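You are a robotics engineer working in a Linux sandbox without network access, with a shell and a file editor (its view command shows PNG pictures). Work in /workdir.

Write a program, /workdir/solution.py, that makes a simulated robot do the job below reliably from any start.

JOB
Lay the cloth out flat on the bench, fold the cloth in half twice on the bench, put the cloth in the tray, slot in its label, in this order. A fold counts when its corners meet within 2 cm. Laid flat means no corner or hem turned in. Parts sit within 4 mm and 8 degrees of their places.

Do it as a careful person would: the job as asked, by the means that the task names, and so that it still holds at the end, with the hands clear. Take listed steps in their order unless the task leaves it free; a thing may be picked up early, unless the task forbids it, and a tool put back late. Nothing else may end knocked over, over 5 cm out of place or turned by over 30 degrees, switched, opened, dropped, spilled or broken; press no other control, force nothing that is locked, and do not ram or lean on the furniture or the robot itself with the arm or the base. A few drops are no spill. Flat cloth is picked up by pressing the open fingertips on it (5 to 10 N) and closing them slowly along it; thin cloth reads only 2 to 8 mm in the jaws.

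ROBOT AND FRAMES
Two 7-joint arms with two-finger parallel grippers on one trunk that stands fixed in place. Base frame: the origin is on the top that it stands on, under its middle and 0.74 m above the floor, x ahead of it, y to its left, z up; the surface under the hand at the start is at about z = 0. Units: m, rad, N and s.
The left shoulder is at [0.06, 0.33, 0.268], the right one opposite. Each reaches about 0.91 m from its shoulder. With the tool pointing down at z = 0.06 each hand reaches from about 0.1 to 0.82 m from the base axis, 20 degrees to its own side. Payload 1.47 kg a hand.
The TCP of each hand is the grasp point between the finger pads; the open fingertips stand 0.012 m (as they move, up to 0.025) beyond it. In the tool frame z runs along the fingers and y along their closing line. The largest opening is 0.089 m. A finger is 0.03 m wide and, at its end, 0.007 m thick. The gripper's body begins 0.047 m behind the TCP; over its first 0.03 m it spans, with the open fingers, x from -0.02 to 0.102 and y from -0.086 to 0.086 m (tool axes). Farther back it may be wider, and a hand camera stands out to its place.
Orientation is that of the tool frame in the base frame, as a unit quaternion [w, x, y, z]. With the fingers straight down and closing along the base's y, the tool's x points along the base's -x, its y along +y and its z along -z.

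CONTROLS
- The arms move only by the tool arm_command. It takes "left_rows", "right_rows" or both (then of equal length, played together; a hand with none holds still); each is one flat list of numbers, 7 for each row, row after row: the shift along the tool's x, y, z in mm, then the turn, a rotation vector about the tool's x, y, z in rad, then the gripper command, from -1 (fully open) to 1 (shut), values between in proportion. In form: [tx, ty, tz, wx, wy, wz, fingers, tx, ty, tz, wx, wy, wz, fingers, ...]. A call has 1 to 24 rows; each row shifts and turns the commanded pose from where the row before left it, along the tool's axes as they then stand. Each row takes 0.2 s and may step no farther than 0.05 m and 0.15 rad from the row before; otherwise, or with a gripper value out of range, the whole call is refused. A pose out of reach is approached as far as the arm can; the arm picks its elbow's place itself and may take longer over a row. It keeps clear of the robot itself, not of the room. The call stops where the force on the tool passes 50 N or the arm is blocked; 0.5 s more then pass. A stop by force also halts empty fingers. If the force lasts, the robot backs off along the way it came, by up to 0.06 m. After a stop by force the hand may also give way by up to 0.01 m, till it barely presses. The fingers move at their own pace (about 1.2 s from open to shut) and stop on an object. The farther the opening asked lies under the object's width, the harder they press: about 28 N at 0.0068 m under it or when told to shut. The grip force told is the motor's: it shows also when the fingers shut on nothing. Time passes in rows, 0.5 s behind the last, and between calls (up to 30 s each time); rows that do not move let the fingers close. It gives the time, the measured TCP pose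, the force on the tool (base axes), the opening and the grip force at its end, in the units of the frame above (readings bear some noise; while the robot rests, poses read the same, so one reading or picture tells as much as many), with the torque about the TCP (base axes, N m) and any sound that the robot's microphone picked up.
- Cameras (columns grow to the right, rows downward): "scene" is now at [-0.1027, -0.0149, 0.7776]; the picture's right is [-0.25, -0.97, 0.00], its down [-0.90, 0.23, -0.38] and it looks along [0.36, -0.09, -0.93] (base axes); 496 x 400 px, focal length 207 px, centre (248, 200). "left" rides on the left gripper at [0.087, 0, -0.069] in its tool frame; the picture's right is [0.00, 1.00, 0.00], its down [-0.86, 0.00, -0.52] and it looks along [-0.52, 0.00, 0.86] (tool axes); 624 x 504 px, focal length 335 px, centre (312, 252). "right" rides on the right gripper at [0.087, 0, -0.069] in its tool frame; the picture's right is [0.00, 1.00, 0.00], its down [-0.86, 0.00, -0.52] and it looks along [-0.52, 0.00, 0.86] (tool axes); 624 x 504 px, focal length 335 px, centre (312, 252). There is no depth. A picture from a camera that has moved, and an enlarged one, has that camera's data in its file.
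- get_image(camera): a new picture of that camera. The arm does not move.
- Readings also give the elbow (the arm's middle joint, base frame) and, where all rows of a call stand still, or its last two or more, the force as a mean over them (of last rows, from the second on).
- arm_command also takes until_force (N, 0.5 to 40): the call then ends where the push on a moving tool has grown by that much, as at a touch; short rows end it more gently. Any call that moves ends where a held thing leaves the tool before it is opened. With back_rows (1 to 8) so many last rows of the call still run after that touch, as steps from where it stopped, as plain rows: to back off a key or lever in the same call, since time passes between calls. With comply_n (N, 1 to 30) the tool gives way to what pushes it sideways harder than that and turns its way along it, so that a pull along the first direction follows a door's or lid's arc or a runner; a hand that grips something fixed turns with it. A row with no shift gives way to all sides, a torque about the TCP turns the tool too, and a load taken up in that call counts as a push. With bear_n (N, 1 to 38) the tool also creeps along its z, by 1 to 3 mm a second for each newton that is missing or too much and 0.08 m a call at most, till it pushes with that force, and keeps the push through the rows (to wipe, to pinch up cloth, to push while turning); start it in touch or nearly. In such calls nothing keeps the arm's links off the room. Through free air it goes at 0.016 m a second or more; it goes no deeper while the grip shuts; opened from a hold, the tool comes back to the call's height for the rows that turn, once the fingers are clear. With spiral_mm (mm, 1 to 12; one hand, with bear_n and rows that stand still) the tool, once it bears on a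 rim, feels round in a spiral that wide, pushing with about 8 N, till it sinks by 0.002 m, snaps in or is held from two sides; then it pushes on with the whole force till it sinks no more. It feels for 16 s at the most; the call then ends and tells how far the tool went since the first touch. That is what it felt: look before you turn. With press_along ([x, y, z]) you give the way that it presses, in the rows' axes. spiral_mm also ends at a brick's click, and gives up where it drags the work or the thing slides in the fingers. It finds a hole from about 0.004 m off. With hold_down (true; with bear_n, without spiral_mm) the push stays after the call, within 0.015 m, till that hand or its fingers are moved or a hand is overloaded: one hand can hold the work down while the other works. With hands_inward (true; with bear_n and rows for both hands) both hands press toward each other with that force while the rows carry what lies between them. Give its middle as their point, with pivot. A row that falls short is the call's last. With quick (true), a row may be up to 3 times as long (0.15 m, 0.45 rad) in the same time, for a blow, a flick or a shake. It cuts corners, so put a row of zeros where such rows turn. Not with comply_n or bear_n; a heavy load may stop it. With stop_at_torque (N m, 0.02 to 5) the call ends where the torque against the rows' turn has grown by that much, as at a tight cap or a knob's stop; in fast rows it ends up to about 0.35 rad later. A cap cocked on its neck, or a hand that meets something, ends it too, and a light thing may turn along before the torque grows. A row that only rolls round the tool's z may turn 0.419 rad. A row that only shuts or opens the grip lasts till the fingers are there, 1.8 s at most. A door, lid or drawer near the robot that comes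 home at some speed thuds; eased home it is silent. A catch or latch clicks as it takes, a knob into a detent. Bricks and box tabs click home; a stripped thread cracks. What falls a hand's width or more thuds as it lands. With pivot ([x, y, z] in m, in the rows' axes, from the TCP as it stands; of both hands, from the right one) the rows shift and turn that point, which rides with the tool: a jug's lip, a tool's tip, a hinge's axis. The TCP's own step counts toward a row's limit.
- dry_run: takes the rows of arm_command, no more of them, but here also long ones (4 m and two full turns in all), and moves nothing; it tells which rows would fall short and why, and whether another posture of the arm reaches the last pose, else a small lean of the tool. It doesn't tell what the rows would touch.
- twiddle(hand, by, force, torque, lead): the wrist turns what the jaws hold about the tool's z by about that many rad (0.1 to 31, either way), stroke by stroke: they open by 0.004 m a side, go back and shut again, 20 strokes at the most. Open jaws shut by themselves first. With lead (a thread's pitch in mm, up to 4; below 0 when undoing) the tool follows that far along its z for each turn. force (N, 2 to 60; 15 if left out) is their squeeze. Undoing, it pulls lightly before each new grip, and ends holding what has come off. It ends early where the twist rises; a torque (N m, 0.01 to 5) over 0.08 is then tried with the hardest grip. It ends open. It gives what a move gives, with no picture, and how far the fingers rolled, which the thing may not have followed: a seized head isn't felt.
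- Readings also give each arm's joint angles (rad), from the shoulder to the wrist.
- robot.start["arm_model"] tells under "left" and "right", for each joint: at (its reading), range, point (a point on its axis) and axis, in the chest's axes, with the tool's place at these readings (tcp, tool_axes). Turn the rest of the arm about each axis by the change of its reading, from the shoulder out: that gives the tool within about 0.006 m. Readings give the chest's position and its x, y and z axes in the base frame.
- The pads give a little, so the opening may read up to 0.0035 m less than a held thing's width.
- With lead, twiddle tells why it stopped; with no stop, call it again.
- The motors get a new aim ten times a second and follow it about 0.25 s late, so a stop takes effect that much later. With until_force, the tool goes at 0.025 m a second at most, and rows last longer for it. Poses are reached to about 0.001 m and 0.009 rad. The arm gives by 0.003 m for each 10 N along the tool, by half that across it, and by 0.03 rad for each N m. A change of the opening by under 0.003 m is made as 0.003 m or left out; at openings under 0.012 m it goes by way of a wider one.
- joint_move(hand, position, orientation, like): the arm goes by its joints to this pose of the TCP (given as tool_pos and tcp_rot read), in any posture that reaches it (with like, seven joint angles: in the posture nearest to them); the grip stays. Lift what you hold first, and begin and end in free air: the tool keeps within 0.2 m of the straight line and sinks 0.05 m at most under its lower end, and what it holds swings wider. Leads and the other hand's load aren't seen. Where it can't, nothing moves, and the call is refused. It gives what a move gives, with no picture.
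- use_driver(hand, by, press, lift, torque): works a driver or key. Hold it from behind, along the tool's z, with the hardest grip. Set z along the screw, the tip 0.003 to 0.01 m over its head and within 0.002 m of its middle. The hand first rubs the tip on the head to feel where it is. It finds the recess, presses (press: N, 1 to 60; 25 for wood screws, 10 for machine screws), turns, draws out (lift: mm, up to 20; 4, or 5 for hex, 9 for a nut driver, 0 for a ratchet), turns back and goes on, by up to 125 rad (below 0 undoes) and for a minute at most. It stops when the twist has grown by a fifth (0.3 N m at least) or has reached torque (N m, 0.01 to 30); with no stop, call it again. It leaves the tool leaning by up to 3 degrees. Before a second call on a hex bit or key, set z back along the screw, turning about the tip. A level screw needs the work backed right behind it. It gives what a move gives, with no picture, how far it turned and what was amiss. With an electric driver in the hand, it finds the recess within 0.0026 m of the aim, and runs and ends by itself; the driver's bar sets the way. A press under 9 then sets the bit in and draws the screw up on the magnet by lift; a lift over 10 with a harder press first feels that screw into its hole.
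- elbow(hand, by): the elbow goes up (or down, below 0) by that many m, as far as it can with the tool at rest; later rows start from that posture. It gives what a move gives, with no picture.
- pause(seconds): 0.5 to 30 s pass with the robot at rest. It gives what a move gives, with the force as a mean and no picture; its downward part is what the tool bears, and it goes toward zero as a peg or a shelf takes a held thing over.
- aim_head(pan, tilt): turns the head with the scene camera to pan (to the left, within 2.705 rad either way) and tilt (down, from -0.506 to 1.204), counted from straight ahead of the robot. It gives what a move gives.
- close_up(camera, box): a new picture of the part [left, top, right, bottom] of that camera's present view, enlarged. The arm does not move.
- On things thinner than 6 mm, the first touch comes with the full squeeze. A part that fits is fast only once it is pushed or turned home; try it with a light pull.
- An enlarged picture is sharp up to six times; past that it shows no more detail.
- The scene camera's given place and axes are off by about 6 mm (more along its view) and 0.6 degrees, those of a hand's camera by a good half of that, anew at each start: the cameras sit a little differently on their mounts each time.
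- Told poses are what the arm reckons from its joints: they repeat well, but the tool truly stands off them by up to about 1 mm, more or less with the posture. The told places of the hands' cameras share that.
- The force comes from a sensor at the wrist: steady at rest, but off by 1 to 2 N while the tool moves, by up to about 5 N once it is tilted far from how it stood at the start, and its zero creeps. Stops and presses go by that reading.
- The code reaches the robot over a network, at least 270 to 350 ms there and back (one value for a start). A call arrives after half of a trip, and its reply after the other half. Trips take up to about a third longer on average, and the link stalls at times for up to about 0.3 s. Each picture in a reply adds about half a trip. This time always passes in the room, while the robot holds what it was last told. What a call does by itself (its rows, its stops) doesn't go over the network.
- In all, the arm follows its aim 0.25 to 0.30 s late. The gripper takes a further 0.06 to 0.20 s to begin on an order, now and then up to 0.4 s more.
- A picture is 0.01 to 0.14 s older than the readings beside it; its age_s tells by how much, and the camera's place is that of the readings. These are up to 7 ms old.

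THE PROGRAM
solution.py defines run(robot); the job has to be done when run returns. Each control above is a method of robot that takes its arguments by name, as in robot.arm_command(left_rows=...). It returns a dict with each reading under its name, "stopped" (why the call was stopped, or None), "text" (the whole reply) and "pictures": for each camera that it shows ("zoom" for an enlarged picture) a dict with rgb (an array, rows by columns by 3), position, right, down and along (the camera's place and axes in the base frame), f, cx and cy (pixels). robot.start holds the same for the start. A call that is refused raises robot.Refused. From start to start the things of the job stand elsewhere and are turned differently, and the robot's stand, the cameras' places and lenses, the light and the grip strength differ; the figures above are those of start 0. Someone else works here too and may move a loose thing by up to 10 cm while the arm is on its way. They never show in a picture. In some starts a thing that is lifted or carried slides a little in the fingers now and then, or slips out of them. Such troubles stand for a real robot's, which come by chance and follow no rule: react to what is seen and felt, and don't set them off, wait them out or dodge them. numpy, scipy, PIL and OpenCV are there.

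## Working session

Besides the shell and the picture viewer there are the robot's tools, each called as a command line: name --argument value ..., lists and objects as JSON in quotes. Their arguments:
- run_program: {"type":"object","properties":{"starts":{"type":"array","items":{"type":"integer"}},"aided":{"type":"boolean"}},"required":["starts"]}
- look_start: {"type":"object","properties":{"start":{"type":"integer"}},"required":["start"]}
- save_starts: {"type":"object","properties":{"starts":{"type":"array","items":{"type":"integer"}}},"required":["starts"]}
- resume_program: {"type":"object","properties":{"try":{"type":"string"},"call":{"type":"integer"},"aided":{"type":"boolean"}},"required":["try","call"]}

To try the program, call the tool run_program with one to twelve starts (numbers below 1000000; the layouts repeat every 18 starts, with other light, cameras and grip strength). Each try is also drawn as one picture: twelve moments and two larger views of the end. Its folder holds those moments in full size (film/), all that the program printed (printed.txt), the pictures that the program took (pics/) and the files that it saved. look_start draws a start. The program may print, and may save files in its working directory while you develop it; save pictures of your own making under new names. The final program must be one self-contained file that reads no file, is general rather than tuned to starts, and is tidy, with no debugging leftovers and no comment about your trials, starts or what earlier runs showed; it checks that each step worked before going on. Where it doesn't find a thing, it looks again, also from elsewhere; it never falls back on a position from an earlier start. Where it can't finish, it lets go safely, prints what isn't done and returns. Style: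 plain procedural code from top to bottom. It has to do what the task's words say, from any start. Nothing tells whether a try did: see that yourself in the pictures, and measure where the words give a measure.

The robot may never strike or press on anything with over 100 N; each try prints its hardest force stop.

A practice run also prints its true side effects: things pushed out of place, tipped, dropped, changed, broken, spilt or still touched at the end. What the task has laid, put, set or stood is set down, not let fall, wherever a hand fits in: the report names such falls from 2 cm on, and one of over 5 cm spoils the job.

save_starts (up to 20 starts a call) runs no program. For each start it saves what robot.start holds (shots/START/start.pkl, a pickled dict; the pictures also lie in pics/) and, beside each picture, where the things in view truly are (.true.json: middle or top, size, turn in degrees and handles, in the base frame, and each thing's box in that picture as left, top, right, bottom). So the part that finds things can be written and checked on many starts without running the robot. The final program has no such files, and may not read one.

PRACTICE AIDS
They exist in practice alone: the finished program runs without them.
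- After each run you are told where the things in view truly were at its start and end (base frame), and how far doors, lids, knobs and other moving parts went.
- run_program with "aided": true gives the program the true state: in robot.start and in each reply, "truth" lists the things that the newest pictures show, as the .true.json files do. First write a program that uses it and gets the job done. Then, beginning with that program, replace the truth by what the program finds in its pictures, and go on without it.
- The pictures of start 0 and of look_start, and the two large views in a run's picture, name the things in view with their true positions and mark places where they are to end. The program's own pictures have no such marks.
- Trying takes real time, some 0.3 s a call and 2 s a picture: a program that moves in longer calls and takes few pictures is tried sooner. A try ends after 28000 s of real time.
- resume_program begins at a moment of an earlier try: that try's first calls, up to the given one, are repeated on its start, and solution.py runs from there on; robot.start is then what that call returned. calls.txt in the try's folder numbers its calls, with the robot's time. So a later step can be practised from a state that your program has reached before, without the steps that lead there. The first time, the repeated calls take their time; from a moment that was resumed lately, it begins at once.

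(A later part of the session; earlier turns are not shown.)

```bash
cd /workdir/src; wc -l *; cat a_base.py b_see.py
```

```text
  170 a_base.py
   83 b_see.py
   28 c_cal.py
   17 dbg.py
   15 off.py
   31 t_flat.py
  344 total
"""Lay a cloth flat, fold it twice, put it in the tray and slot in the tray's label."""
import cv2
import numpy as np
from scipy import ndimage
from scipy.optimize import least_squares
from scipy.spatial.transform import Rotation

BOTH = ("left", "right")
SIDE = {"left": 1.0, "right": -1.0}
OPEN = 0.089            # widest opening of the jaws
TIPS = 0.026            # height of the TCP over the surface that the fingertips touch

state = {}              # the robot, its newest readings, and what has been found so far


class Trouble(Exception):
    """A step has failed in a way that the step itself cannot mend."""


# ---------------------------------------------------------------- geometry

def unit(v):
    return np.asarray(v, float) / np.linalg.norm(v)


def heading(v):
    return float(np.degrees(np.arctan2(v[1], v[0])))


def axes(angle):
    """The level direction at this heading, and the one to its left."""
    c, s = np.cos(np.radians(angle)), np.sin(np.radians(angle))
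    return np.array([c, s]), np.array([-s, c])


def wrap(angle, period=360.0):
    return (angle + period / 2) % period - period / 2


def at(point, z):
    return np.array([point[0], point[1], z], float)


def down(side, lean=0.0, roll=0.0):
    """Fingers down, camera towards heading `side`, wrist leaning `lean` degrees towards the camera."""
    turn = Rotation.from_euler("ZYX", [side, lean, roll], degrees=True).as_matrix()
    return turn @ np.diag([1.0, -1.0, -1.0])


# ---------------------------------------------------------------- the arms

def call(control, **args):
    reply = getattr(state["robot"], control)(**args)
    state["now"].update(reply)
    return reply


def pose(hand):
    w, x, y, z = state["now"][hand + "_tcp_rot"]
    return np.array(state["now"][hand + "_tool_pos"], float), Rotation.from_quat([x, y, z, w]).as_matrix()


def width(hand):
    return state["now"][hand + "_grip_width"]


def play(paths, **options):
    """Run lists of (place, turn, opening), one for each hand. Gives why it stopped, or None."""
    rows = {}
    for hand, path in paths.items():
        place, turn = pose(hand)
        rows[hand] = []
        for p, r, opening in path:
            rows[hand].append([*(turn.T @ (p - place) * 1000), *Rotation.from_matrix(turn.T @ r).as_rotvec(),
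                               np.clip(1 - 2 * opening / OPEN, -1, 1)])
            place, turn = p, r
        state["opening"][hand] = path[-1][2]
    for first in range(0, len(rows[hand]), 24):
        args = {h + "_rows": np.ravel(rows[h][first:first + 24]).tolist() for h in rows}
        stopped = call("arm_command", **args, **options)["stopped"]
        if stopped and "until_force" not in options: dbg("STOP", stopped)  #DBG
        if stopped:
            return stopped
    return None


def route(stops, step, swing=0.13):
    """Straight lines through stops, each a dict of hand: (place, turn) or (place, turn, opening)."""
    last = {hand: (*pose(hand), state["opening"][hand]) for hand in stops[0]}
    paths = {hand: [] for hand in last}
    for stop in stops:
        spin = {h: Rotation.from_matrix(last[h][1].T @ stop[h][1]).as_rotvec() for h in last}
        count = int(max(max(np.linalg.norm(stop[h][0] - last[h][0]) / step, np.linalg.norm(spin[h]) / swing)
                        for h in last)) + 1
        for hand, (place, turn, opening) in last.items():
            goal = (*stop[hand], opening)[:3]
            for share in np.arange(1, count + 1) / count:
                paths[hand].append((place + (goal[0] - place) * share,
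                                    turn @ Rotation.from_rotvec(spin[hand] * share).as_matrix(), goal[2]))
            last[hand] = goal
    return paths


def move(*stops, step=0.04):
    """Move through the stops; it is trouble if a hand is stopped or falls far short."""
    stopped = play(route(stops, step))
    for hand, goal in stops[-1].items():
        if np.linalg.norm(pose(hand)[0] - goal[0]) > 0.003: dbg("short", hand, goal[0], pose(hand)[0] - goal[0])  #DBG
        if stopped or np.linalg.norm(pose(hand)[0] - goal[0]) > 0.025:
            raise Trouble("the %s hand did not get there (%s)" % (hand, stopped or "out of reach"))


def rise(hands, z, step=0.03):
    move({h: (at(pose(h)[0], max(z, pose(h)[0][2])), pose(h)[1]) for h in hands}, step=step)


def set_jaws(hands, opening):
    play({h: [(*pose(h), opening)] for h in hands})


def shoulder(hand):
    start = state["robot"].start
    return np.add(start["arm_model"][hand]["point"][0], start["chest position"])


def posture(hand, place, turn):
    """Joint angles for a pose with the elbow straight up, and how far they miss it."""
    start = state["robot"].start
    arm = start["arm_model"][hand]

    def miss(angles):
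        spin, shift = np.eye(3), np.array(start["chest position"], float)
        for axis, point, change in zip(arm["axis"], np.array(arm["point"]), angles - arm["at"]):
            joint = Rotation.from_rotvec(unit(axis) * change).as_matrix()
            spin, shift = spin @ joint, shift + spin @ (point - joint @ point)
        error = Rotation.from_matrix(np.array(arm["tool_axes"]) @ spin.T @ turn).as_rotvec()
        return np.r_[spin @ arm["tcp"] + shift - place, 0.1 * error, 0.005 * angles[2]]

    way, sense = heading(place - shoulder(hand)), np.sign(arm["axis"][0][2])
    guess = [sense * np.radians(way), 0.2, 0, 1.8, 0, 1.0, -sense * np.radians(wrap(heading(turn[:, 0]) - way))]
    fit = least_squares(miss, guess)
    return fit.x, np.abs(fit.fun[:6]).max()


def swing_to(hand, place, turn):
    """Go by the joints, through free air, and arrive with the elbow straight up."""
    x, y, z, w = Rotation.from_matrix(turn).as_quat().tolist()
    reply = call("joint_move", hand=hand, position=np.asarray(place, float).tolist(), orientation=[w, x, y, z],
                 like=posture(hand, place, turn)[0].tolist())
    dbg("swing", hand, place, reply[hand + "_joint angles"], reply["stopped"])  #DBG
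    if reply["stopped"]:
        raise Trouble("the %s arm was stopped (%s)" % (hand, reply["stopped"]))


def touch(hand, floor):
    """Lower a hand till it meets something; it is trouble if it meets nothing."""
    place, turn = pose(hand)
    if not play(route([{hand: (at(place, floor + TIPS - 0.012), turn)}], 0.003), until_force=3):
        raise Trouble("the %s hand felt nothing under it" % hand)
    dbg("touch", hand, pose(hand)[0])  #DBG


def drag(hand, stops, step=0.018):
    """Press on the cloth and slide it through stops of (point, degrees turned in all)."""
    place, turn = pose(hand)
    paths = route([{hand: (place, turn)}] * 3 + [
        {hand: (at(point, place[2]), Rotation.from_euler("z", angle, degrees=True).as_matrix() @ turn)}
        for point, angle in stops], step, 0.1)
    if play(paths, bear_n=4):
        raise Trouble("the %s hand was stopped as it slid the cloth" % hand)


# ---------------------------------------------------------------- pictures

def prepare(picture, camera):
    """A picture with its colours as floats and its camera's axes as the columns of a matrix."""
    return {"camera": camera, "rgb": np.asarray(picture["rgb"], np.float32), "f": picture["f"],
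            "centre": np.array([picture["cx"], picture["cy"]], float), "eye": np.array(picture["position"], float),
            "frame": np.array([picture["right"], picture["down"], picture["along"]], float).T}


def snap(camera):
    return prepare(call("get_image", camera=camera)["pictures"][camera], camera)


def mounted(view):
    """Place and axes of a view's camera, with what is known of its mount's error."""
    error = state["mount"][view["camera"]]
    return view["eye"] + view["frame"] @ error[:3], view["frame"] @ Rotation.from_rotvec(error[3:]).as_matrix()


def project(view, points):
    eye, frame = mounted(view)
    local = (np.asarray(points, float) - eye) @ frame
    return view["centre"] + view["f"] * local[..., :2] / np.maximum(local[..., 2:], 1e-3)


def on_plane(view, pixels, z):
    eye, frame = mounted(view)
    slope = (np.asarray(pixels, float) - view["centre"]) / view["f"]
    ray = slope @ frame[:, :2].T + frame[:, 2]
    return (eye + ray * (z - eye[2]) / np.minimum(ray[..., 2:], -1e-3))[..., :2]


def sample(image, pixels):
    return ndimage.map_coordinates(image, [pixels[..., 1], pixels[..., 0]], order=1, mode="nearest")


def redness(view):
    colour = cv2.GaussianBlur(view["rgb"], (0, 0), 0.7) + 4
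    return np.log(colour[..., 0] / colour[..., 1])


def cloth_outline(view, z=0.002):
    """Outline of the cloth on the bench, and whether the picture holds all of it; None if there is none."""
    red = redness(view)
    count, labels = cv2.connectedComponents((red > 0.61).astype(np.uint8))
    votes = np.bincount(labels[red > 0.76], minlength=count)
    if votes.max() < 40:
        return None, False
    mask = (labels == votes.argmax()).astype(np.uint8)
    rim = max(cv2.findContours(mask, cv2.RETR_EXTERNAL, cv2.CHAIN_APPROX_NONE)[0], key=len)[:, 0]
    whole = rim.min() > 2 and (rim.max(0) < np.array(mask.shape[::-1]) - 3).all()
    return on_plane(view, rim, z), whole


def corner(outline, u, v):
    """The corner of an outline that points along u + v."""
    a, b = outline @ u, outline @ v
    tip = np.argmax(a + b)
    near = np.hypot(a - a[tip], b - b[tip]) < 0.018
    return a[near].max() * u + b[near].max() * v


def corners(outline, ahead=0.0):
    """Far right, far left, near left and near right corner, with far about the heading `ahead`."""
    angle = cv2.minAreaRect((outline * 1000).astype(np.float32))[2]
    u, v = axes(ahead + wrap(angle - ahead, 90))
    return np.array([corner(outline, u * s, v * t) for s, t in ((1, -1), (1, 1), (-1, 1), (-1, -1))])


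def sides(quad):
    """Lengths of the far, left, near and right side."""
    return np.linalg.norm(np.roll(quad, -1, 0) - quad, axis=1)


def area(outline):
    return cv2.contourArea((outline * 1000).astype(np.float32)) / 1e6


def overlook(point, z, side=0.0):
    """A pose at height z from which the hand's camera has this point of the bench in free view."""
    return at(point[:2] + axes(side)[0] * (0.42 * z - 0.058), z), down(side)
```

```bash
cd /workdir/src; cat c_cal.py dbg.py off.py t_flat.py; ls /workdir /workdir/runs /workdir/dev
```

```text
def calibrate(views, quad):
    """Find the errors of the hand cameras' mounts that make these views of the flat cloth agree."""
    grid = np.stack(np.meshgrid(*[np.arange(-0.18, 0.18, 0.003)] * 2), -1).reshape(-1, 2) + quad.mean(0)
    fence = (quad * 1000).astype(np.float32)
    grid = grid[[cv2.pointPolygonTest(fence, tuple(p * 1000), True) > -20 for p in grid]]
    points = np.c_[grid, np.full(len(grid), 0.002)]
    seen = []
    for view in views:
        column, row = project(view, points).T
        seen.append((column > 15) & (column < 609) & (row > 15) & (row < 285))
    pairs = [(i, j, seen[i] & seen[j]) for i in range(len(views)) for j in range(i)]
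    spread = np.tile([0.004] * 3 + [0.007] * 3, 2)

    def mismatch(errors, maps):
        state["mount"].update(left=errors[:6], right=errors[6:])
        values = [sample(image, project(view, points)) for image, view in zip(maps, views)]
        return np.concatenate([(values[i] - values[j])[both] for i, j, both in pairs] + [0.05 * errors / spread])

    errors = np.zeros(12)
    for blur in (0.009, 0.004, 0.0015):
        maps = [cv2.GaussianBlur(np.clip(redness(view), 0.3, 0.7), (0, 0), blur * view["f"] / (1.15 * view["eye"][2]))
                for view in views]
        fit = least_squares(mismatch, errors, args=(maps,), x_scale=spread, loss="soft_l1", f_scale=0.05, max_nfev=12)
        errors = fit.x
        dbg("cal", blur, errors * 1000, np.sqrt(np.mean(fit.fun ** 2)), fit.nfev)  #DBG
    return float(np.sqrt(np.mean(mismatch(errors, maps) ** 2)))


def dbg(*a):
    np.set_printoptions(precision=4, suppress=True, linewidth=200)
    print("[%.0f]" % state["now"]["time"], *a)
def truth(name="cloth"):
    t = state["now"].get("truth")
    if not t: return None
    for x in (t["things"] if isinstance(t, dict) else t):
        if x["name"] == name: return x
def mm(a):
    return (np.array(a) * 1000).round().astype(int).tolist()
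def dbgt(tag):
    c = truth()
    if c:
        C = np.array(c["own_corners"]); D = np.linalg.norm(C[:, None] - C[None], axis=2)
        dbg("  TRUE", tag, "open %.2f top %.3f" % (c["lies_open"], c["top_z"]), mm(C), "sides", mm(sides(C)), "max %.0f" % (D.max() * 1000))
import json, glob, time, pickle, re
from PIL import Image
for f in ('a_base','b_see','c_cal','dbg'): exec(open('/workdir/src/%s.py'%f).read())
np.set_printoptions(precision=3,suppress=True,linewidth=200)
class Rb: pass
rb=Rb(); rb.start=pickle.load(open('/workdir/shots/0/start.pkl','rb'))
def reset():
    state.update(robot=rb, now={'time':0}, mount={c: np.zeros(6) for c in ("left","right","scene")})
reset()
def load(f,cam=None):
    P=json.load(open(f.replace('.png','.json'))); P['rgb']=np.array(Image.open(f).convert('RGB'))
    return prepare(P, cam or f.split('_')[-1][:-4])
def true_corners(d,tag):
    l=[l for l in open(d+'/printed.txt') if 'TRUE '+tag in l][-1]
    return np.array(eval(re.search(r'\[\[.*\]\]',l).group(0)))/1000


def begin(robot):
    state.update(robot=robot, now=dict(robot.start), opening={h: robot.start[h + "_grip_width"] for h in BOTH},
                 mount={camera: np.zeros(6) for camera in ("left", "right", "scene")})

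def run(robot):
    begin(robot)
    tray = np.array(truth("tray")["top"][:2]) if truth("tray") else np.array([0.38,0.01])
    yc = min(tray[1] - 0.33, 0)
    out, _ = cloth_outline(prepare(robot.start["pictures"]["right"], "right"))
    guess = out.mean(0) - [0.08, 0]
    swing_to("left", at(tray + [0.08, 0], 0.25), down(0))
    snap("left")
    swing_to("right", *overlook(guess, 0.33))
    out, whole = cloth_outline(snap("right")); Q = corners(out)
    dbgt("start"); dbg(whole, mm(Q), mm(sides(Q)), area(out))
    e = unit(Q[1] - Q[2]); p = (Q[1] + Q[2]) / 2 + np.array([e[1], -e[0]]) * 0.025
    move({"right": (at(p, 0.12), down(-30), 0)}, {"right": (at(p, 0.055), down(-30))})
    snap("right")
    touch("right", 0)
    drag("right", [([0.41, p[1] + 0.04], heading(e) * -0.5), ([0.42, p[1] + 0.14], -heading(e)), ([0.39, yc + 0.12], -heading(e))])
    move({"right": (at(pose("right")[0], 0.1), pose("right")[1], OPEN)}, {"right": overlook(np.array([0.39, yc]), 0.33)})
    out, whole = cloth_outline(snap("right")); Q = corners(out)
    dbgt("flat"); dbg(whole, mm(Q), mm(sides(Q)), area(out))
    c = Q.mean(0)
    move({"right": overlook(c + [0.02, -0.04], 0.18, -90)}); snap("right")
    move({"right": (at(Q[0] + [-0.05, 0.02], 0.10), down(0))}); snap("right")
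    move({"left": (at(Q[1] + [-0.08, 0.06], 0.18), down(80))}); snap("left")
    move({"left": (at(Q[1] + [-0.05, -0.02], 0.10), down(0))}); snap("left")
    dbgt("flat")
/workdir:
dev
pics
runs
shots
solution.py
src
start0

/workdir/dev:
e1.py
e10.py
e11.py
e12.py
e13.py
e14.py
e15.py
e16.py
e17.py
e18.py
e19.py
e2.py
e20.py
e21.py
e22.py
e23.py
e24.py
e3.py
e4.py
e5.py
e6.py
e7.py
e8.py
e9.py
kin.py
lib0.py
mont.py
show.sh
t1.py
util.py

/workdir/runs:
002_start0
003_start0
004_start0
005_start0
006_start0
007_start0
008_start0
009_start0
010_start0
011_start0
012_start0
013_start0
014_start0
015_start0
016_start0
017_start0
018_start0
019_start0
020_start0
021_start0
022_start0
023_start0
024_start0
025_start0
026_start0
027_start0
028_start0
029_start1
029_start11
029_start3
029_start7
```

```bash
cd /workdir/dev; cat lib0.py; for f in e19 e20 e21 e22 e23; do echo "=== $f"; cat $f.py; done; cat mont.py show.sh
```

```text
import numpy as np, cv2, json, pickle, time
from scipy.spatial.transform import Rotation as Rot, Slerp
from PIL import Image

S = {}

def quat_R(q):
    return Rot.from_quat([q[1], q[2], q[3], q[0]]).as_matrix()
def R_quat(R):
    x, y, z, w = Rot.from_matrix(R).as_quat()
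    return [float(w), float(x), float(y), float(z)]
def down(yaw=0.0, pitch=0.0, roll=0.0):
    """degrees. yaw about base z; pitch>0: fingers lean away from camera side (tool -x); roll about tool x"""
    R0 = np.diag([-1.0, 1.0, -1.0])
    return Rot.from_euler('z', yaw, degrees=True).as_matrix() @ R0 @ Rot.from_euler('y', -pitch, degrees=True).as_matrix() @ Rot.from_euler('x', roll, degrees=True).as_matrix()
def note(r):
    S.setdefault('last', {}).update(r)
    if 'truth' in r and r['truth']: S['truth'] = r['truth']
    return r
def pose(h):
    r = S['last']
    return np.array(r[h + '_tool_pos'], float), quat_R(r[h + '_tcp_rot'])
def init(robot):
    S['robot'] = robot
    note(robot.start)
    S['grip'] = {h: float(np.clip(1 - 2 * robot.start[h + '_grip_width'] / 0.089, -1, 1)) for h in ('left', 'right')}
    for h in ('left', 'right'):
        if robot.start[h + '_finger_force'] > 5: S['grip'][h] = 1.0
def g_of(w):
    return float(np.clip(1 - 2 * w / 0.089, -1, 1))
def rows_of(start, poses):
    p0, R0 = start
    out = []
    for p, R, g in poses:
        d = R0.T @ (p - p0) * 1000
        w = Rot.from_matrix(R0.T @ R).as_rotvec()
        out.append([float(v) for v in (*d, *w, g)])
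        p0, R0 = p, R
    return out
def line(a, b, n, g):
    (p0, R0), (p1, R1) = a, b
    w = Rot.from_matrix(R0.T @ R1).as_rotvec()
    return [(p0 + (p1 - p0) * k / n, R0 @ Rot.from_rotvec(w * k / n).as_matrix(), g) for k in range(1, n + 1)]
def nsteps(a, b, step, turn=0.14):
    return max(1, int(np.ceil(max(np.linalg.norm(b[0] - a[0]) / step, Rot.from_matrix(a[1].T @ b[1]).magnitude() / turn))))
def play(paths, **kw):
    robot = S['robot']
    rows = {h: rows_of(pose(h), P) for h, P in paths.items()}
    n = len(next(iter(rows.values())))
    for i in range(0, n, 24):
        args = {h + '_rows': [v for r in R[i:i + 24] for v in r] for h, R in rows.items()}
        t0 = time.time()
        r = note(robot.arm_command(**args, **kw))
        if r['stopped']:
            print('stopped:', r['stopped'][:70])
            break
    for h, P in paths.items(): S['grip'][h] = P[-1][2]
    return r
def go(step=0.045, **kw):
    T = {}
    for h in ('left', 'right'):
        if h in kw:
            t = kw.pop(h)
            p, R = pose(h)
            T[h] = (p if t[0] is None else np.array(t[0], float), R if len(t) < 2 or t[1] is None else t[1], S['grip'][h] if len(t) < 3 else t[2])
    n = max(nsteps(pose(h), T[h][:2], step) for h in T)
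    r = play({h: line(pose(h), T[h][:2], n, T[h][2]) for h in T}, **kw)
    for h in T:
        p, R = pose(h)
        print('  go', h, 't=%.1f' % r['time'], np.round(T[h][0], 4), 'err mm', np.round((p - T[h][0]) * 1000, 1), 'rot %.3f' % Rot.from_matrix(R.T @ T[h][1]).magnitude(), 'F', r[h + '_wrist_force'], 'w', r[h + '_grip_width'], r[h+'_finger_force'])
    return r
def cloth_truth():
    t = S.get('truth')
    if t is None: return None
    th = t['things'] if isinstance(t, dict) else t
    for x in th:
        if x['name'] == 'cloth': return x
def pic(cam, name=None):
    r = note(S['robot'].get_image(camera=cam))
    P = r['pictures'][cam]
    if name: print('pic', name, cam, ct())
    return P
def proj(P, X):
    d = np.asarray(X, float) - P['position']
    z = d @ P['along']
    return np.stack([P['cx'] + P['f'] * (d @ P['right']) / z, P['cy'] + P['f'] * (d @ P['down']) / z], -1)
def zoom_at(cam, P, X, w):
    u, v = proj(P, X)
    h = w * 504 / 624
    u = np.clip(u, w / 2 + 1, 623 - w / 2); v = np.clip(v, h / 2 + 1, 503 - h / 2)
    r = note(S['robot'].close_up(camera=cam, box=[int(u - w / 2), int(v - h / 2), int(u + w / 2), int(v + h / 2)]))
    return r['pictures']['zoom']

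def ct():
    c = cloth_truth()
    if c is None: return None
    C = np.array(c['own_corners'])
    return 'open %.2f top %.3f C %s sides %s' % (c['lies_open'], c['top_z'], (C * 1000).round().astype(int).tolist(), (np.linalg.norm(C - np.roll(C, -1, 0), axis=1) * 1000).round().tolist()) + ' ' + str({k: v for k, v in c.items() if k not in ('name', 'centre', 'corners', 'top_z', 'own_corners', 'lies_open', 'box')})
def corners():
    return np.array(cloth_truth()['own_corners'])
def st(tag, hs=('left', 'right')):
    r = S['last']
    for h in hs:
        print('  ', tag, h, 't=%.1f' % r['time'], r[h + '_tool_pos'], 'F', r[h + '_wrist_force'], 'w', r[h + '_grip_width'], r[h + '_finger_force'])
def look_R(eye, target, up=(0, 0, 1)):
    """tool pose whose camera sits at eye and looks at target, fingers at the picture's bottom"""
    a = np.array(target, float) - eye; a /= np.linalg.norm(a)
    r = np.cross(a, up); r /= np.linalg.norm(r)
    d = np.cross(a, r)
    C = np.array([[0, 1, 0], [-0.855, 0, -0.518], [-0.518, 0, 0.855]]).T
    R = Rot.from_matrix(np.stack([r, d, a], 1) @ C.T).as_matrix()
    return np.array(eye) - R @ [0.087, 0, -0.069], R
def pinch(hs, w0, force=7, n=10):
    r = play({h: [(pose(h)[0] - [0, 0, 0.002 * k], pose(h)[1], g_of(w0)) for k in range(1, 13)] for h in hs}, until_force=3)
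    st('touch', hs)
    gs = [g_of(w0)] * 3 + list(np.linspace(g_of(w0), 1, n)) + [1] * 4
    r = play({h: [(*pose(h), g) for g in gs] for h in hs}, bear_n=force)
    st('shut', hs)
    return r
def fk(h, q):
    m = S['robot'].start['arm_model'][h]
    R, t = np.eye(3), np.zeros(3)
    for a, c, d in zip(m['axis'], m['point'], np.array(q) - m['at']):
        Q = Rot.from_rotvec(np.array(a) / np.linalg.norm(a) * d).as_matrix()
        t = t + R @ (np.array(c) - Q @ c)
        R = R @ Q
    return R @ m['tcp'] + t + S['robot'].start['chest position'], R @ np.array(m['tool_axes']).T
def ik(h, p, R):
    from scipy.optimize import least_squares
    sh = np.array(S['robot'].start['arm_model'][h]['point'][0])
    az = np.arctan2(p[1] - sh[1], p[0] - sh[0])
    sg = S['robot'].start['arm_model'][h]['axis'][0][2]
    rel = (np.arctan2(R[1, 0], R[0, 0]) - az + np.pi) % (2 * np.pi) - np.pi
    q0 = np.array([sg * az, 0.2, 0, 1.8, 0, 1.0, -sg * rel])
    def f(q):
        P, Q = fk(h, q)
        return np.r_[(P - p) * 10, Rot.from_matrix(Q.T @ R).as_rotvec(), 0.05 * q[2]]
    s = least_squares(f, q0)
    return s.x, np.abs(s.fun[:6]).max()
def jmove(h, p, R):
    q, e = ik(h, np.array(p, float), R)
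    r = note(S['robot'].joint_move(hand=h, position=[float(v) for v in p], orientation=R_quat(R), like=[float(v) for v in q]))
    print('  jmove', h, 't=%.1f' % r['time'], np.round(q, 2), '%.4f' % e, r[h + '_joint angles'], r[h + '_tool_pos'], r['stopped'])
def touch(hs, w0, depth=0.024):
    r = play({h: [(pose(h)[0] - [0, 0, depth * k / 8], pose(h)[1], g_of(w0)) for k in range(1, 9)] for h in hs}, until_force=3)
    st('touch', hs)
def slide(moves, force=4, step=0.012):
    n = max(int(np.ceil(np.linalg.norm(d) / step)) for d in moves.values())
    r = play({h: [(*pose(h), S['grip'][h])] * 3 + line(pose(h), (pose(h)[0] + [d[0], d[1], 0], pose(h)[1]), n, S['grip'][h]) for h, d in moves.items()}, bear_n=force)
    st('slid', list(moves))
def unit(v):
    v = np.array(v, float); return v / np.linalg.norm(v)
def xy(p, z):
    return np.array([p[0], p[1], z], float)
def yaw_of(v):
    return np.degrees(np.arctan2(v[1], v[0]))
def ortho(P, x0, x1, y0, y1, z=0.002, res=0.001):
    X, Y = np.meshgrid(np.arange(x1, x0, -res), np.arange(y1, y0, -res), indexing='ij')
    uv = proj(P, np.stack([X, Y, np.full_like(X, z)], -1)).astype(np.float32)
    return cv2.remap(np.asarray(P['rgb'], np.uint8), uv[..., 0], uv[..., 1], cv2.INTER_LINEAR)
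def arc(a, b, n, height, g=1):
    (p0, R0), (p1, R1) = a, b
    w = Rot.from_matrix(R0.T @ R1).as_rotvec()
    out = []
    for k in range(1, n + 1):
        th = np.pi * k / n
        s = (1 - np.cos(th)) / 2
        s = 0.5 * s + 0.5 * k / n
        out.append((p0 + (p1 - p0) * s + [0, 0, height * np.sin(th)], R0 @ Rot.from_rotvec(w * s).as_matrix(), g))
    return out
def path(pts, R, g, step):
    out = []
    for a, b in zip(pts[:-1], pts[1:]):
        a, b = np.array(a, float), np.array(b, float)
        out += line((a, R), (b, R), max(1, int(np.ceil(np.linalg.norm(b - a) / step))), g)
    return out
def shut(hs, w0, force=7, n=8):
    gs = [g_of(w0)] * 3 + list(np.linspace(g_of(w0), 1, n)) + [1] * 4
    play({h: [(*pose(h), g) for g in gs] for h in hs}, bear_n=force); st('shut', hs)
def rel(hs, offs, step=0.015, g=None):
    pts = [np.zeros(3)] + [np.array(o, float) for o in offs]
    play({h: [(p + pose(h)[0], R, gg) for p, R, gg in path(pts, pose(h)[1], S['grip'][h] if g is None else g, step)] for h in hs}); st('rel', hs)
def szoom(X, w=110):
    P = S.get('scene') or S['robot'].start['pictures'].get('scene')
    if P is None: P = S['scene'] = pic('scene')
    u, v = proj(P, X)
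    note(S['robot'].close_up(camera='scene', box=[int(u - w / 2), int(v - w * 0.4), int(u + w / 2), int(v + w * 0.4)]))
    print(ct())
def carry(hs, keys, half, step=0.02, yaw0=0.0, tilt=None):
    """keys: (x, y, z, yaw deg) of the middle between the hands"""
    def at(k, h):
        a = np.radians(k[3]); v = np.array([-np.sin(a), np.cos(a), 0])
        return np.array(k[:3], float) + v * half * (1 if h == 'left' else -1), down(k[3] + (yaw0[h] if isinstance(yaw0, dict) else yaw0), 0 if tilt is None else tilt[h])
    P = {h: [] for h in hs}; cur = {h: pose(h) for h in hs}
    for k in keys:
        n = max(nsteps(cur[h], at(k, h), step) for h in hs)
        for h in hs:
            P[h] += line(cur[h], at(k, h), n, S['grip'][h]); cur[h] = at(k, h)
    play(P); st('carry', hs)
def shut2(W, force=7):
    play({h: [(*pose(h), g_of(w)) for w in W[h]] for h in W}, bear_n=force); st('shut', list(W))
def drag(h, pts, force=4, step=0.015, turn=0.1):
    """pts: list of (xy, yaw deg total change)"""
    p0, R0 = pose(h); cur = (p0, R0); P = [(p0, R0, S['grip'][h])] * 3
    for q, a in pts:
        nxt = (xy(q, p0[2]), Rot.from_euler('z', a, degrees=True).as_matrix() @ R0)
        P += line(cur, nxt, nsteps(cur, nxt, step, turn), S['grip'][h]); cur = nxt
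    play({h: P}, bear_n=force); st('dragged', [h])
def redness(P):
    a = cv2.GaussianBlur(np.asarray(P['rgb'], np.float32), (0, 0), 0.7) + 4
    return np.log(a[..., 0] / a[..., 1]) - 0.06
def on_plane(P, uv, z):
    uv = np.asarray(uv, float)
    d = np.array(P['along']) + ((uv[..., :1] - P['cx']) * np.array(P['right']) + (uv[..., 1:] - P['cy']) * np.array(P['down'])) / P['f']
    return np.array(P['position']) + d * (z - P['position'][2]) / d[..., 2:]
def outline(P, z=0.002):
    r = redness(P)
    n, lab = cv2.connectedComponents((r > 0.55).astype(np.uint8))
    k = np.bincount(lab[r > 0.7], minlength=n).argmax()
    c = max(cv2.findContours((lab == k).astype(np.uint8), cv2.RETR_EXTERNAL, cv2.CHAIN_APPROX_NONE)[0], key=len)[:, 0]
    return on_plane(P, c, z)[:, :2]
def quad(pts, a=0):
    """far-right, far-left, near-left, near-right, for far = direction a"""
    (_, _, t) = cv2.minAreaRect((pts * 1000).astype(np.float32))
    t = np.radians((t - a + 45) % 90 - 45 + a)
    u, v = np.array([np.cos(t), np.sin(t)]), np.array([-np.sin(t), np.cos(t)])
    out = []
    for s, q in ((1, -1), (1, 1), (-1, 1), (-1, -1)):
        A, B = pts @ u * s, pts @ v * q
        k = np.argmax(A + B)
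        near = np.hypot(A - A[k], B - B[k]) < 0.018
        out.append(A[near].max() * u * s + B[near].max() * v * q)
    return np.array(out)
def seeq(cam='right', a=0):
    P = pic(cam, 'q')
    Q = quad(outline(P), a)
    print('   quad', (Q * 1000).round().astype(int).tolist(), (np.linalg.norm(Q - np.roll(Q, -1, 0), axis=1) * 1000).round().tolist())
    return Q
def spread(hs, u, w, force=3):
    u = xy(u, 0)
    n = max(3, int(round(w / 0.008)))
    ws = np.linspace(0, w, n + 1)[1:]
    play({h: [(*pose(h), 1)] * 6 for h in hs}, bear_n=force); st('press', hs)
    play({h: [(pose(h)[0] + u * x / 2, pose(h)[1], g_of(x)) for x in ws] for h in hs}, bear_n=force); st('open', hs)
def cd():
    C = corners()
    D = np.linalg.norm(C[:, None] - C[None], axis=2)
    return 'max corner distance %.0f' % (D.max() * 1000)
=== e19
def run(robot):
    init(robot)
    C=corners()[:,:2]
    w0=0.03
    def inset(k,j,o,a,b):
        return C[k]+a*unit(C[j]-C[k])+b*unit(C[o]-C[k])
    A={'left':inset(1,2,0,0.005,0.024),'right':inset(0,3,1,0.005,0.024)}
    a0=yaw_of(C[1]-C[0])-90
    R={h:down(a0+180) for h in A}
    hs=list(A)
    go(**{h:(xy(A[h],0.12),R[h],g_of(w0)) for h in A})
    go(**{h:(xy(A[h],0.035),R[h],g_of(w0)) for h in A})
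    for h in A: touch([h],w0)
    shut2({h:[.03,.03,.024,.018,.012,0,0,0] for h in hs})
    half=np.linalg.norm(A['left']-A['right'])/2-0.003
    m=(A['left']+A['right'])/2
    a=18; u=np.array([np.cos(np.radians(a)),np.sin(np.radians(a))]); o=np.array([0.46,-0.305])
    carry(hs,[(*m,0.06,a0),(*o,0.32,a)],half,0.025,180)
    szoom([0.45,-0.32,0.1],150)
    carry(hs,[(*(o-u*0.02),0.29,a),(*(o-u*0.16),0.16,a),(*(o-u*0.09),0.11,a)],half,0.015,180)
    pic('left','a'); pic('right')
    C=corners()[:,:2]
    b=(C[2]+C[3])/2; a=yaw_of(C[2]-C[3])-90; u=np.array([np.cos(np.radians(a)),np.sin(np.radians(a))])
    carry(hs,[(*(b-u*0.04),0.07,a),(*(b-u*0.005),0.05,a),(*(b-u*0.005),0.042,a)],half,0.012,180)
    pic('left','a'); pic('right')
    carry(hs,[(*(b-u*0.005),0.029,a)],half-0.008,0.005,180)
    pic('left','a'); pic('right')
    play({h: [(*pose(h), 1)] * 4 for h in hs}, bear_n=3); st('press', hs)
    v=np.array([-u[1],u[0],0])
    play({h: [(pose(h)[0] + v*(0.011*k/4)*(1 if h=='left' else -1), pose(h)[1], g_of(0.03*k/4)) for k in range(1,5)] for h in hs}, bear_n=3); st('open', hs)
    rel(hs,[[0,0,0.05]])
    pic('left','a'); pic('right')
    go(left=([0.4,0.0,0.2],None),right=([0.47,-0.33,0.30],down(180+a),-1))
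    seeq('right',a)
=== e20
def run(robot):
    init(robot)
    Q=quad(outline(robot.start['pictures']['right']),18)
    p=Q.mean(0); a=yaw_of(Q[1]+Q[2]-Q[0]-Q[3]); w=0.06
    go(right=(xy(p,0.10),down(a),g_of(w)))
    go(right=(xy(p,0.035),None))
    touch(['right'],w)
    drag('right',[(p+[0.02,0],180-a),([0.41,-0.25],180-a)])
    go(right=(xy(pose('right')[0],0.10),None,-1))
    go(right=([0.50,-0.27,0.22],down(180)))
    seeq()
    jmove('left',[0.42,-0.10,0.12],down(270,25))
    pic('left')
    seeq()
=== e21
def run(robot):
    init(robot)
    Q=quad(outline(robot.start['pictures']['right']))
    u=unit(Q[0]+Q[1]-Q[2]-Q[3]); v=np.array([-u[1],u[0]]); a=yaw_of(u)
    C=corners()[:,:2]
    m=Q.mean(0); m[0]=0.412
    wid=0.14
    half=wid/2-0.022
    Y={'left':270,'right':90}; T={'left':12,'right':12}
    hs=['left','right']
    W={h:[.06,.06,.05,.04,.03,.02,0,0,0] for h in hs}
    go(right=(xy(m-v*0.07,0.10),down(90+a,12),g_of(0.06)))
    S['grip']['left']=g_of(0.06)
    carry(hs,[(*m,0.09,a),(*m,0.04,a)],half,0.03,Y,T)
    for h in hs: touch([h],0.06)
    def z2(s=False):
        pic('left','a'); pic('right')
        if s: szoom([0.42,-0.25,0.05],130)
    shut2(W)
    half=np.linalg.norm(pose('left')[0]-pose('right')[0])/2-0.001
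    z2()
    o=m-u*0.04
    carry(hs,[(*m,0.05,a),(*o,0.17,a)],half,0.015,Y,T)
    z2()
    carry(hs,[(*(o+u*0.015),0.15,a),(*(o+u*0.14),0.045,a),(*(o+u*0.15),0.035,a)],half,0.012,Y,T)
    z2()
    play({h:[(*pose(h),g_of(0.04))]*3 for h in hs})
    rel(hs,[[0,0,0.06]])
    z2()
    go(left=([0.45,-0.05,0.2],None))
    go(right=([0.52,-0.27,0.18],down(180),-1))
    seeq(); print(cd())
=== e22
def run(robot):
    init(robot)
    Q=quad(outline(robot.start['pictures']['right']))
    v=unit(Q[1]-Q[0]); u=np.array([v[1],-v[0]]); a=yaw_of(u)
    w0=0.06
    m=(Q[0]+Q[1])/2-u*(w0/2-0.004)
    half=0.145/2-0.024
    Y={'left':270,'right':90}; T={'left':12,'right':12}
    hs=['left','right']
    W={h:[.06,.06,.05,.04,.03,.02,0,0,0] for h in hs}
    go(right=(xy(m-v*0.07,0.10),down(90+a,12),g_of(w0)))
    S['grip']['left']=g_of(w0)
    carry(hs,[(*m,0.09,a),(*m,0.04,a)],half,0.03,Y,T)
    for h in hs: touch([h],w0)
    def z2(s=False):
        pic('left','a'); pic('right')
        if s: szoom([0.42,-0.25,0.05],130)
    z2()
    shut2(W)
    half=np.linalg.norm(pose('left')[0]-pose('right')[0])/2-0.001
    z2()
    o=m-u*0.06
    carry(hs,[(*m,0.05,a),(*o,0.17,a)],half,0.015,Y,T)
    z2(1)
=== e23
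def run(robot):
    init(robot)
    Q=quad(outline(robot.start['pictures']['right']))
    v=unit(Q[2]-Q[3]); u=np.array([v[1],-v[0]]); a=yaw_of(u)
    w0=0.05
    m=(Q[2]+Q[3])/2+u*(w0/2+0.014)
    half=0.15/2-0.026
    Y={'left':270,'right':90}; T={'left':12,'right':12}
    hs=['left','right']
    W={h:[.05,.05,.04,.03,.02,.012,0,0,0] for h in hs}
    go(right=(xy(m-v*0.07,0.10),down(90+a,12),g_of(w0)))
    S['grip']['left']=g_of(w0)
    carry(hs,[(*m,0.09,a),(*m,0.04,a)],half,0.03,Y,T)
    for h in hs: touch([h],w0)
    def z2(s=False):
        pic('left','a'); pic('right'); print(cd())
        if s: szoom([0.40,-0.1,0.05],130)
    shut2(W)
    half=np.linalg.norm(pose('left')[0]-pose('right')[0])/2-0.001
    z2()
    o=m+u*0.03
    carry(hs,[(*m,0.05,a),(*o,0.18,a)],half,0.015,Y,T)
    z2()
    y=0.01
    carry(hs,[(0.445,y,0.18,0),(0.45,y,0.13,0)],half,0.025,Y,T)
    carry(hs,[(0.44,y,0.11,0),(0.385,y,0.058,0),(0.37,y,0.048,0)],half,0.01,Y,T)
    z2()
    spread(hs,[-1,0],w0)
    rel(hs,[[0,0,0.07]])
    z2()
    go(left=([0.40,0.2,0.2],None))
    go(right=([0.44,-0.0,0.2],down(180),-1))
    seeq(); print(cd())
import sys,glob,os
from PIL import Image, ImageDraw
out=sys.argv[1]; cols=int(sys.argv[2]); sc=float(sys.argv[3]); files=sys.argv[4:]
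ims=[Image.open(f).convert('RGB') for f in files]
w=int(max(i.width for i in ims)*sc); h=int(max(i.height for i in ims)*sc)
W=Image.new('RGB',(w*cols,h*((len(ims)+cols-1)//cols)))
for k,(i,f) in enumerate(zip(ims,files)):
    i=i.resize((int(i.width*sc),int(i.height*sc)),Image.LANCZOS)
    d=ImageDraw.Draw(i); t='/'.join(f.split('/')[-3:]).replace('/pics/',' ').replace('.png','')
    d.rectangle([0,0,6*len(t)+4,12],fill=(0,0,0)); d.text((2,0),t,fill=(0,255,255))
    W.paste(i,((k%cols)*w,(k//cols)*h))
W.save('/workdir/pics/'+out+'.png')
#!/bin/bash
# montage of the last run's pictures (skipping the start ones)
D=${D:-$(ls -d /workdir/runs/* | tail -1)}
python3 /workdir/dev/mont.py m ${1:-3} ${2:-0.8} $(ls $D/pics/*.png | grep -v /000_ | grep "${3:-png}")
```

View /workdir/start0/pics/000_scene.png

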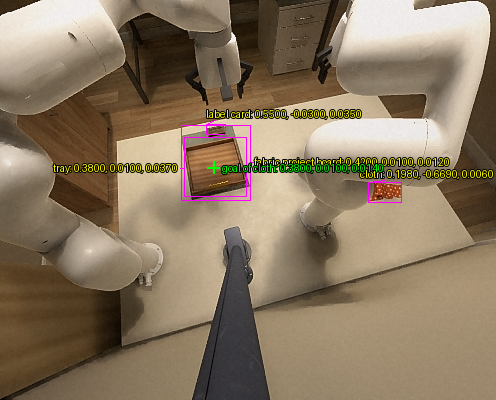

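View /workdir/start0/pics/000_left.png

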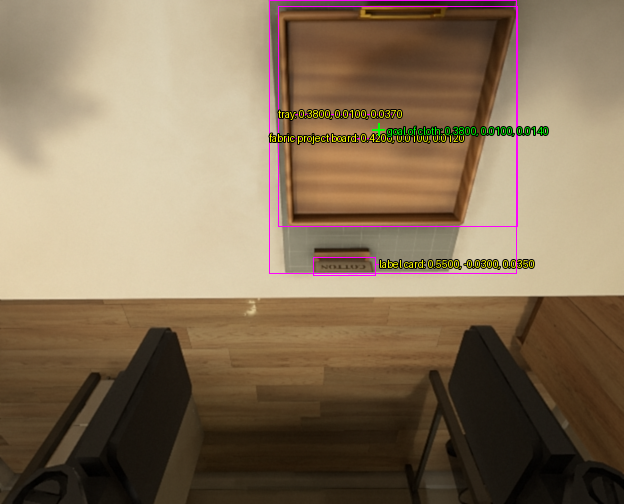

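```bash
cd /workdir/shots; ls; cat 0/pics/000_left.true.json; echo; cat 3/pics/000_left.true.json | head -80; cat /workdir/runs/029_start3/printed.txt
```

```text
0
1
10
11
12
13
14
15
16
17
2
3
4
5
6
7
8
9
{"time_s": 0.0, "things": [{"name": "cloth", "centre": [0.198, -0.669, 0.006], "corners": [[0.356, -0.597, 0.005], [0.068, -0.557, 0.001], [0.05, -0.694, 0.001], [0.308, -0.799, 0.003]], "top_z": 0.03, "own_corners": [[0.308, -0.799, 0.003], [0.356, -0.597, 0.005], [0.068, -0.557, 0.001], [0.05, -0.694, 0.001]], "lies_open": 0.6}, {"name": "bench", "top": [0.225, -0.22, 0.0], "size": [1.28, 0.81], "yaw": 90.0}, {"name": "tray", "top": [0.38, 0.01, 0.014], "size": [0.208, 0.208], "yaw": 90.0}, {"name": "label card", "centre": [0.55, -0.03, 0.035], "size": [0.082, 0.053, 0.002], "yaw": 90.0, "tilt": 90, "foot_top_z": [0.009, 0.062], "box": [313, 257, 375, 275]}, {"name": "tray", "centre": [0.38, 0.01, 0.037], "size": [0.224, 0.225, 0.056], "yaw": 90.0, "tilt": 0, "foot_top_z": [0.009, 0.065], "box": [278, 6, 517, 226]}, {"name": "fabric project board", "centre": [0.42, 0.01, 0.012], "size": [0.245, 0.33, 0.023], "yaw": 90.0, "tilt": 0, "foot_top_z": [0.0, 0.023], "box": [269, 0, 516, 273]}]}
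{"time_s": 0.0, "things": [{"name": "cloth", "centre": [0.294, -0.287, 0.006], "corners": [[0.447, -0.204, 0.005], [0.156, -0.186, 0.001], [0.148, -0.324, 0.001], [0.414, -0.409, 0.003]], "top_z": 0.03, "own_corners": [[0.414, -0.409, 0.003], [0.447, -0.204, 0.005], [0.156, -0.186, 0.001], [0.148, -0.324, 0.001]], "lies_open": 0.6}, {"name": "bench", "top": [0.225, 0.18, 0.0], "size": [1.28, 0.81], "yaw": 90.0}, {"name": "tray", "top": [0.38, 0.41, 0.014], "size": [0.208, 0.208], "yaw": 90.0}, {"name": "label card", "centre": [0.55, 0.37, 0.035], "size": [0.082, 0.053, 0.002], "yaw": 90.0, "tilt": 90, "foot_top_z": [0.009, 0.062], "box": [336, 278, 414, 301]}, {"name": "tray", "centre": [0.38, 0.41, 0.037], "size": [0.224, 0.225, 0.056], "yaw": 90.0, "tilt": 0, "foot_top_z": [0.009, 0.065], "box": [305, 0, 614, 242]}, {"name": "fabric project board", "centre": [0.42, 0.41, 0.012], "size": [0.245, 0.33, 0.023], "yaw": 90.0, "tilt": 0, "foot_top_z": [0.0, 0.023], "box": [293, 0, 516, 295]}]}[4] swing left [0.46 0.41 0.25] [-0.173, -0.22, -0.023, 2.208, -0.007, 1.154, -0.19] None
[9] swing right [ 0.3784 -0.2885  0.33  ] [0.119, -0.538, 0.009, 2.246, 0.002, 1.433, 0.127] None
[9]   TRUE start open 0.60 top 0.030 [[414, -409, 3], [447, -204, 5], [156, -186, 1], [148, -324, 1]] sides [208, 292, 138, 279] max 341
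[9] True [[415, -409], [444, -205], [156, -188], [149, -333]] [205, 289, 145, 276] 0.04807196199844976
[16] touch right [ 0.2986 -0.2201  0.0255]
[26]   TRUE flat open 0.95 top 0.009 [[526, -158, 3], [545, 120, 5], [246, 140, 1], [250, -140, 1]] sides [279, 300, 280, 277] max 409
[26] True [[522, -160], [542, 119], [245, 138], [248, -141]] [279, 297, 279, 275] 0.07842518587273088
[42]   TRUE flat open 0.95 top 0.009 [[526, -158, 3], [545, 120, 5], [246, 140, 1], [250, -140, 1]] sides [279, 300, 280, 277] max 409
```

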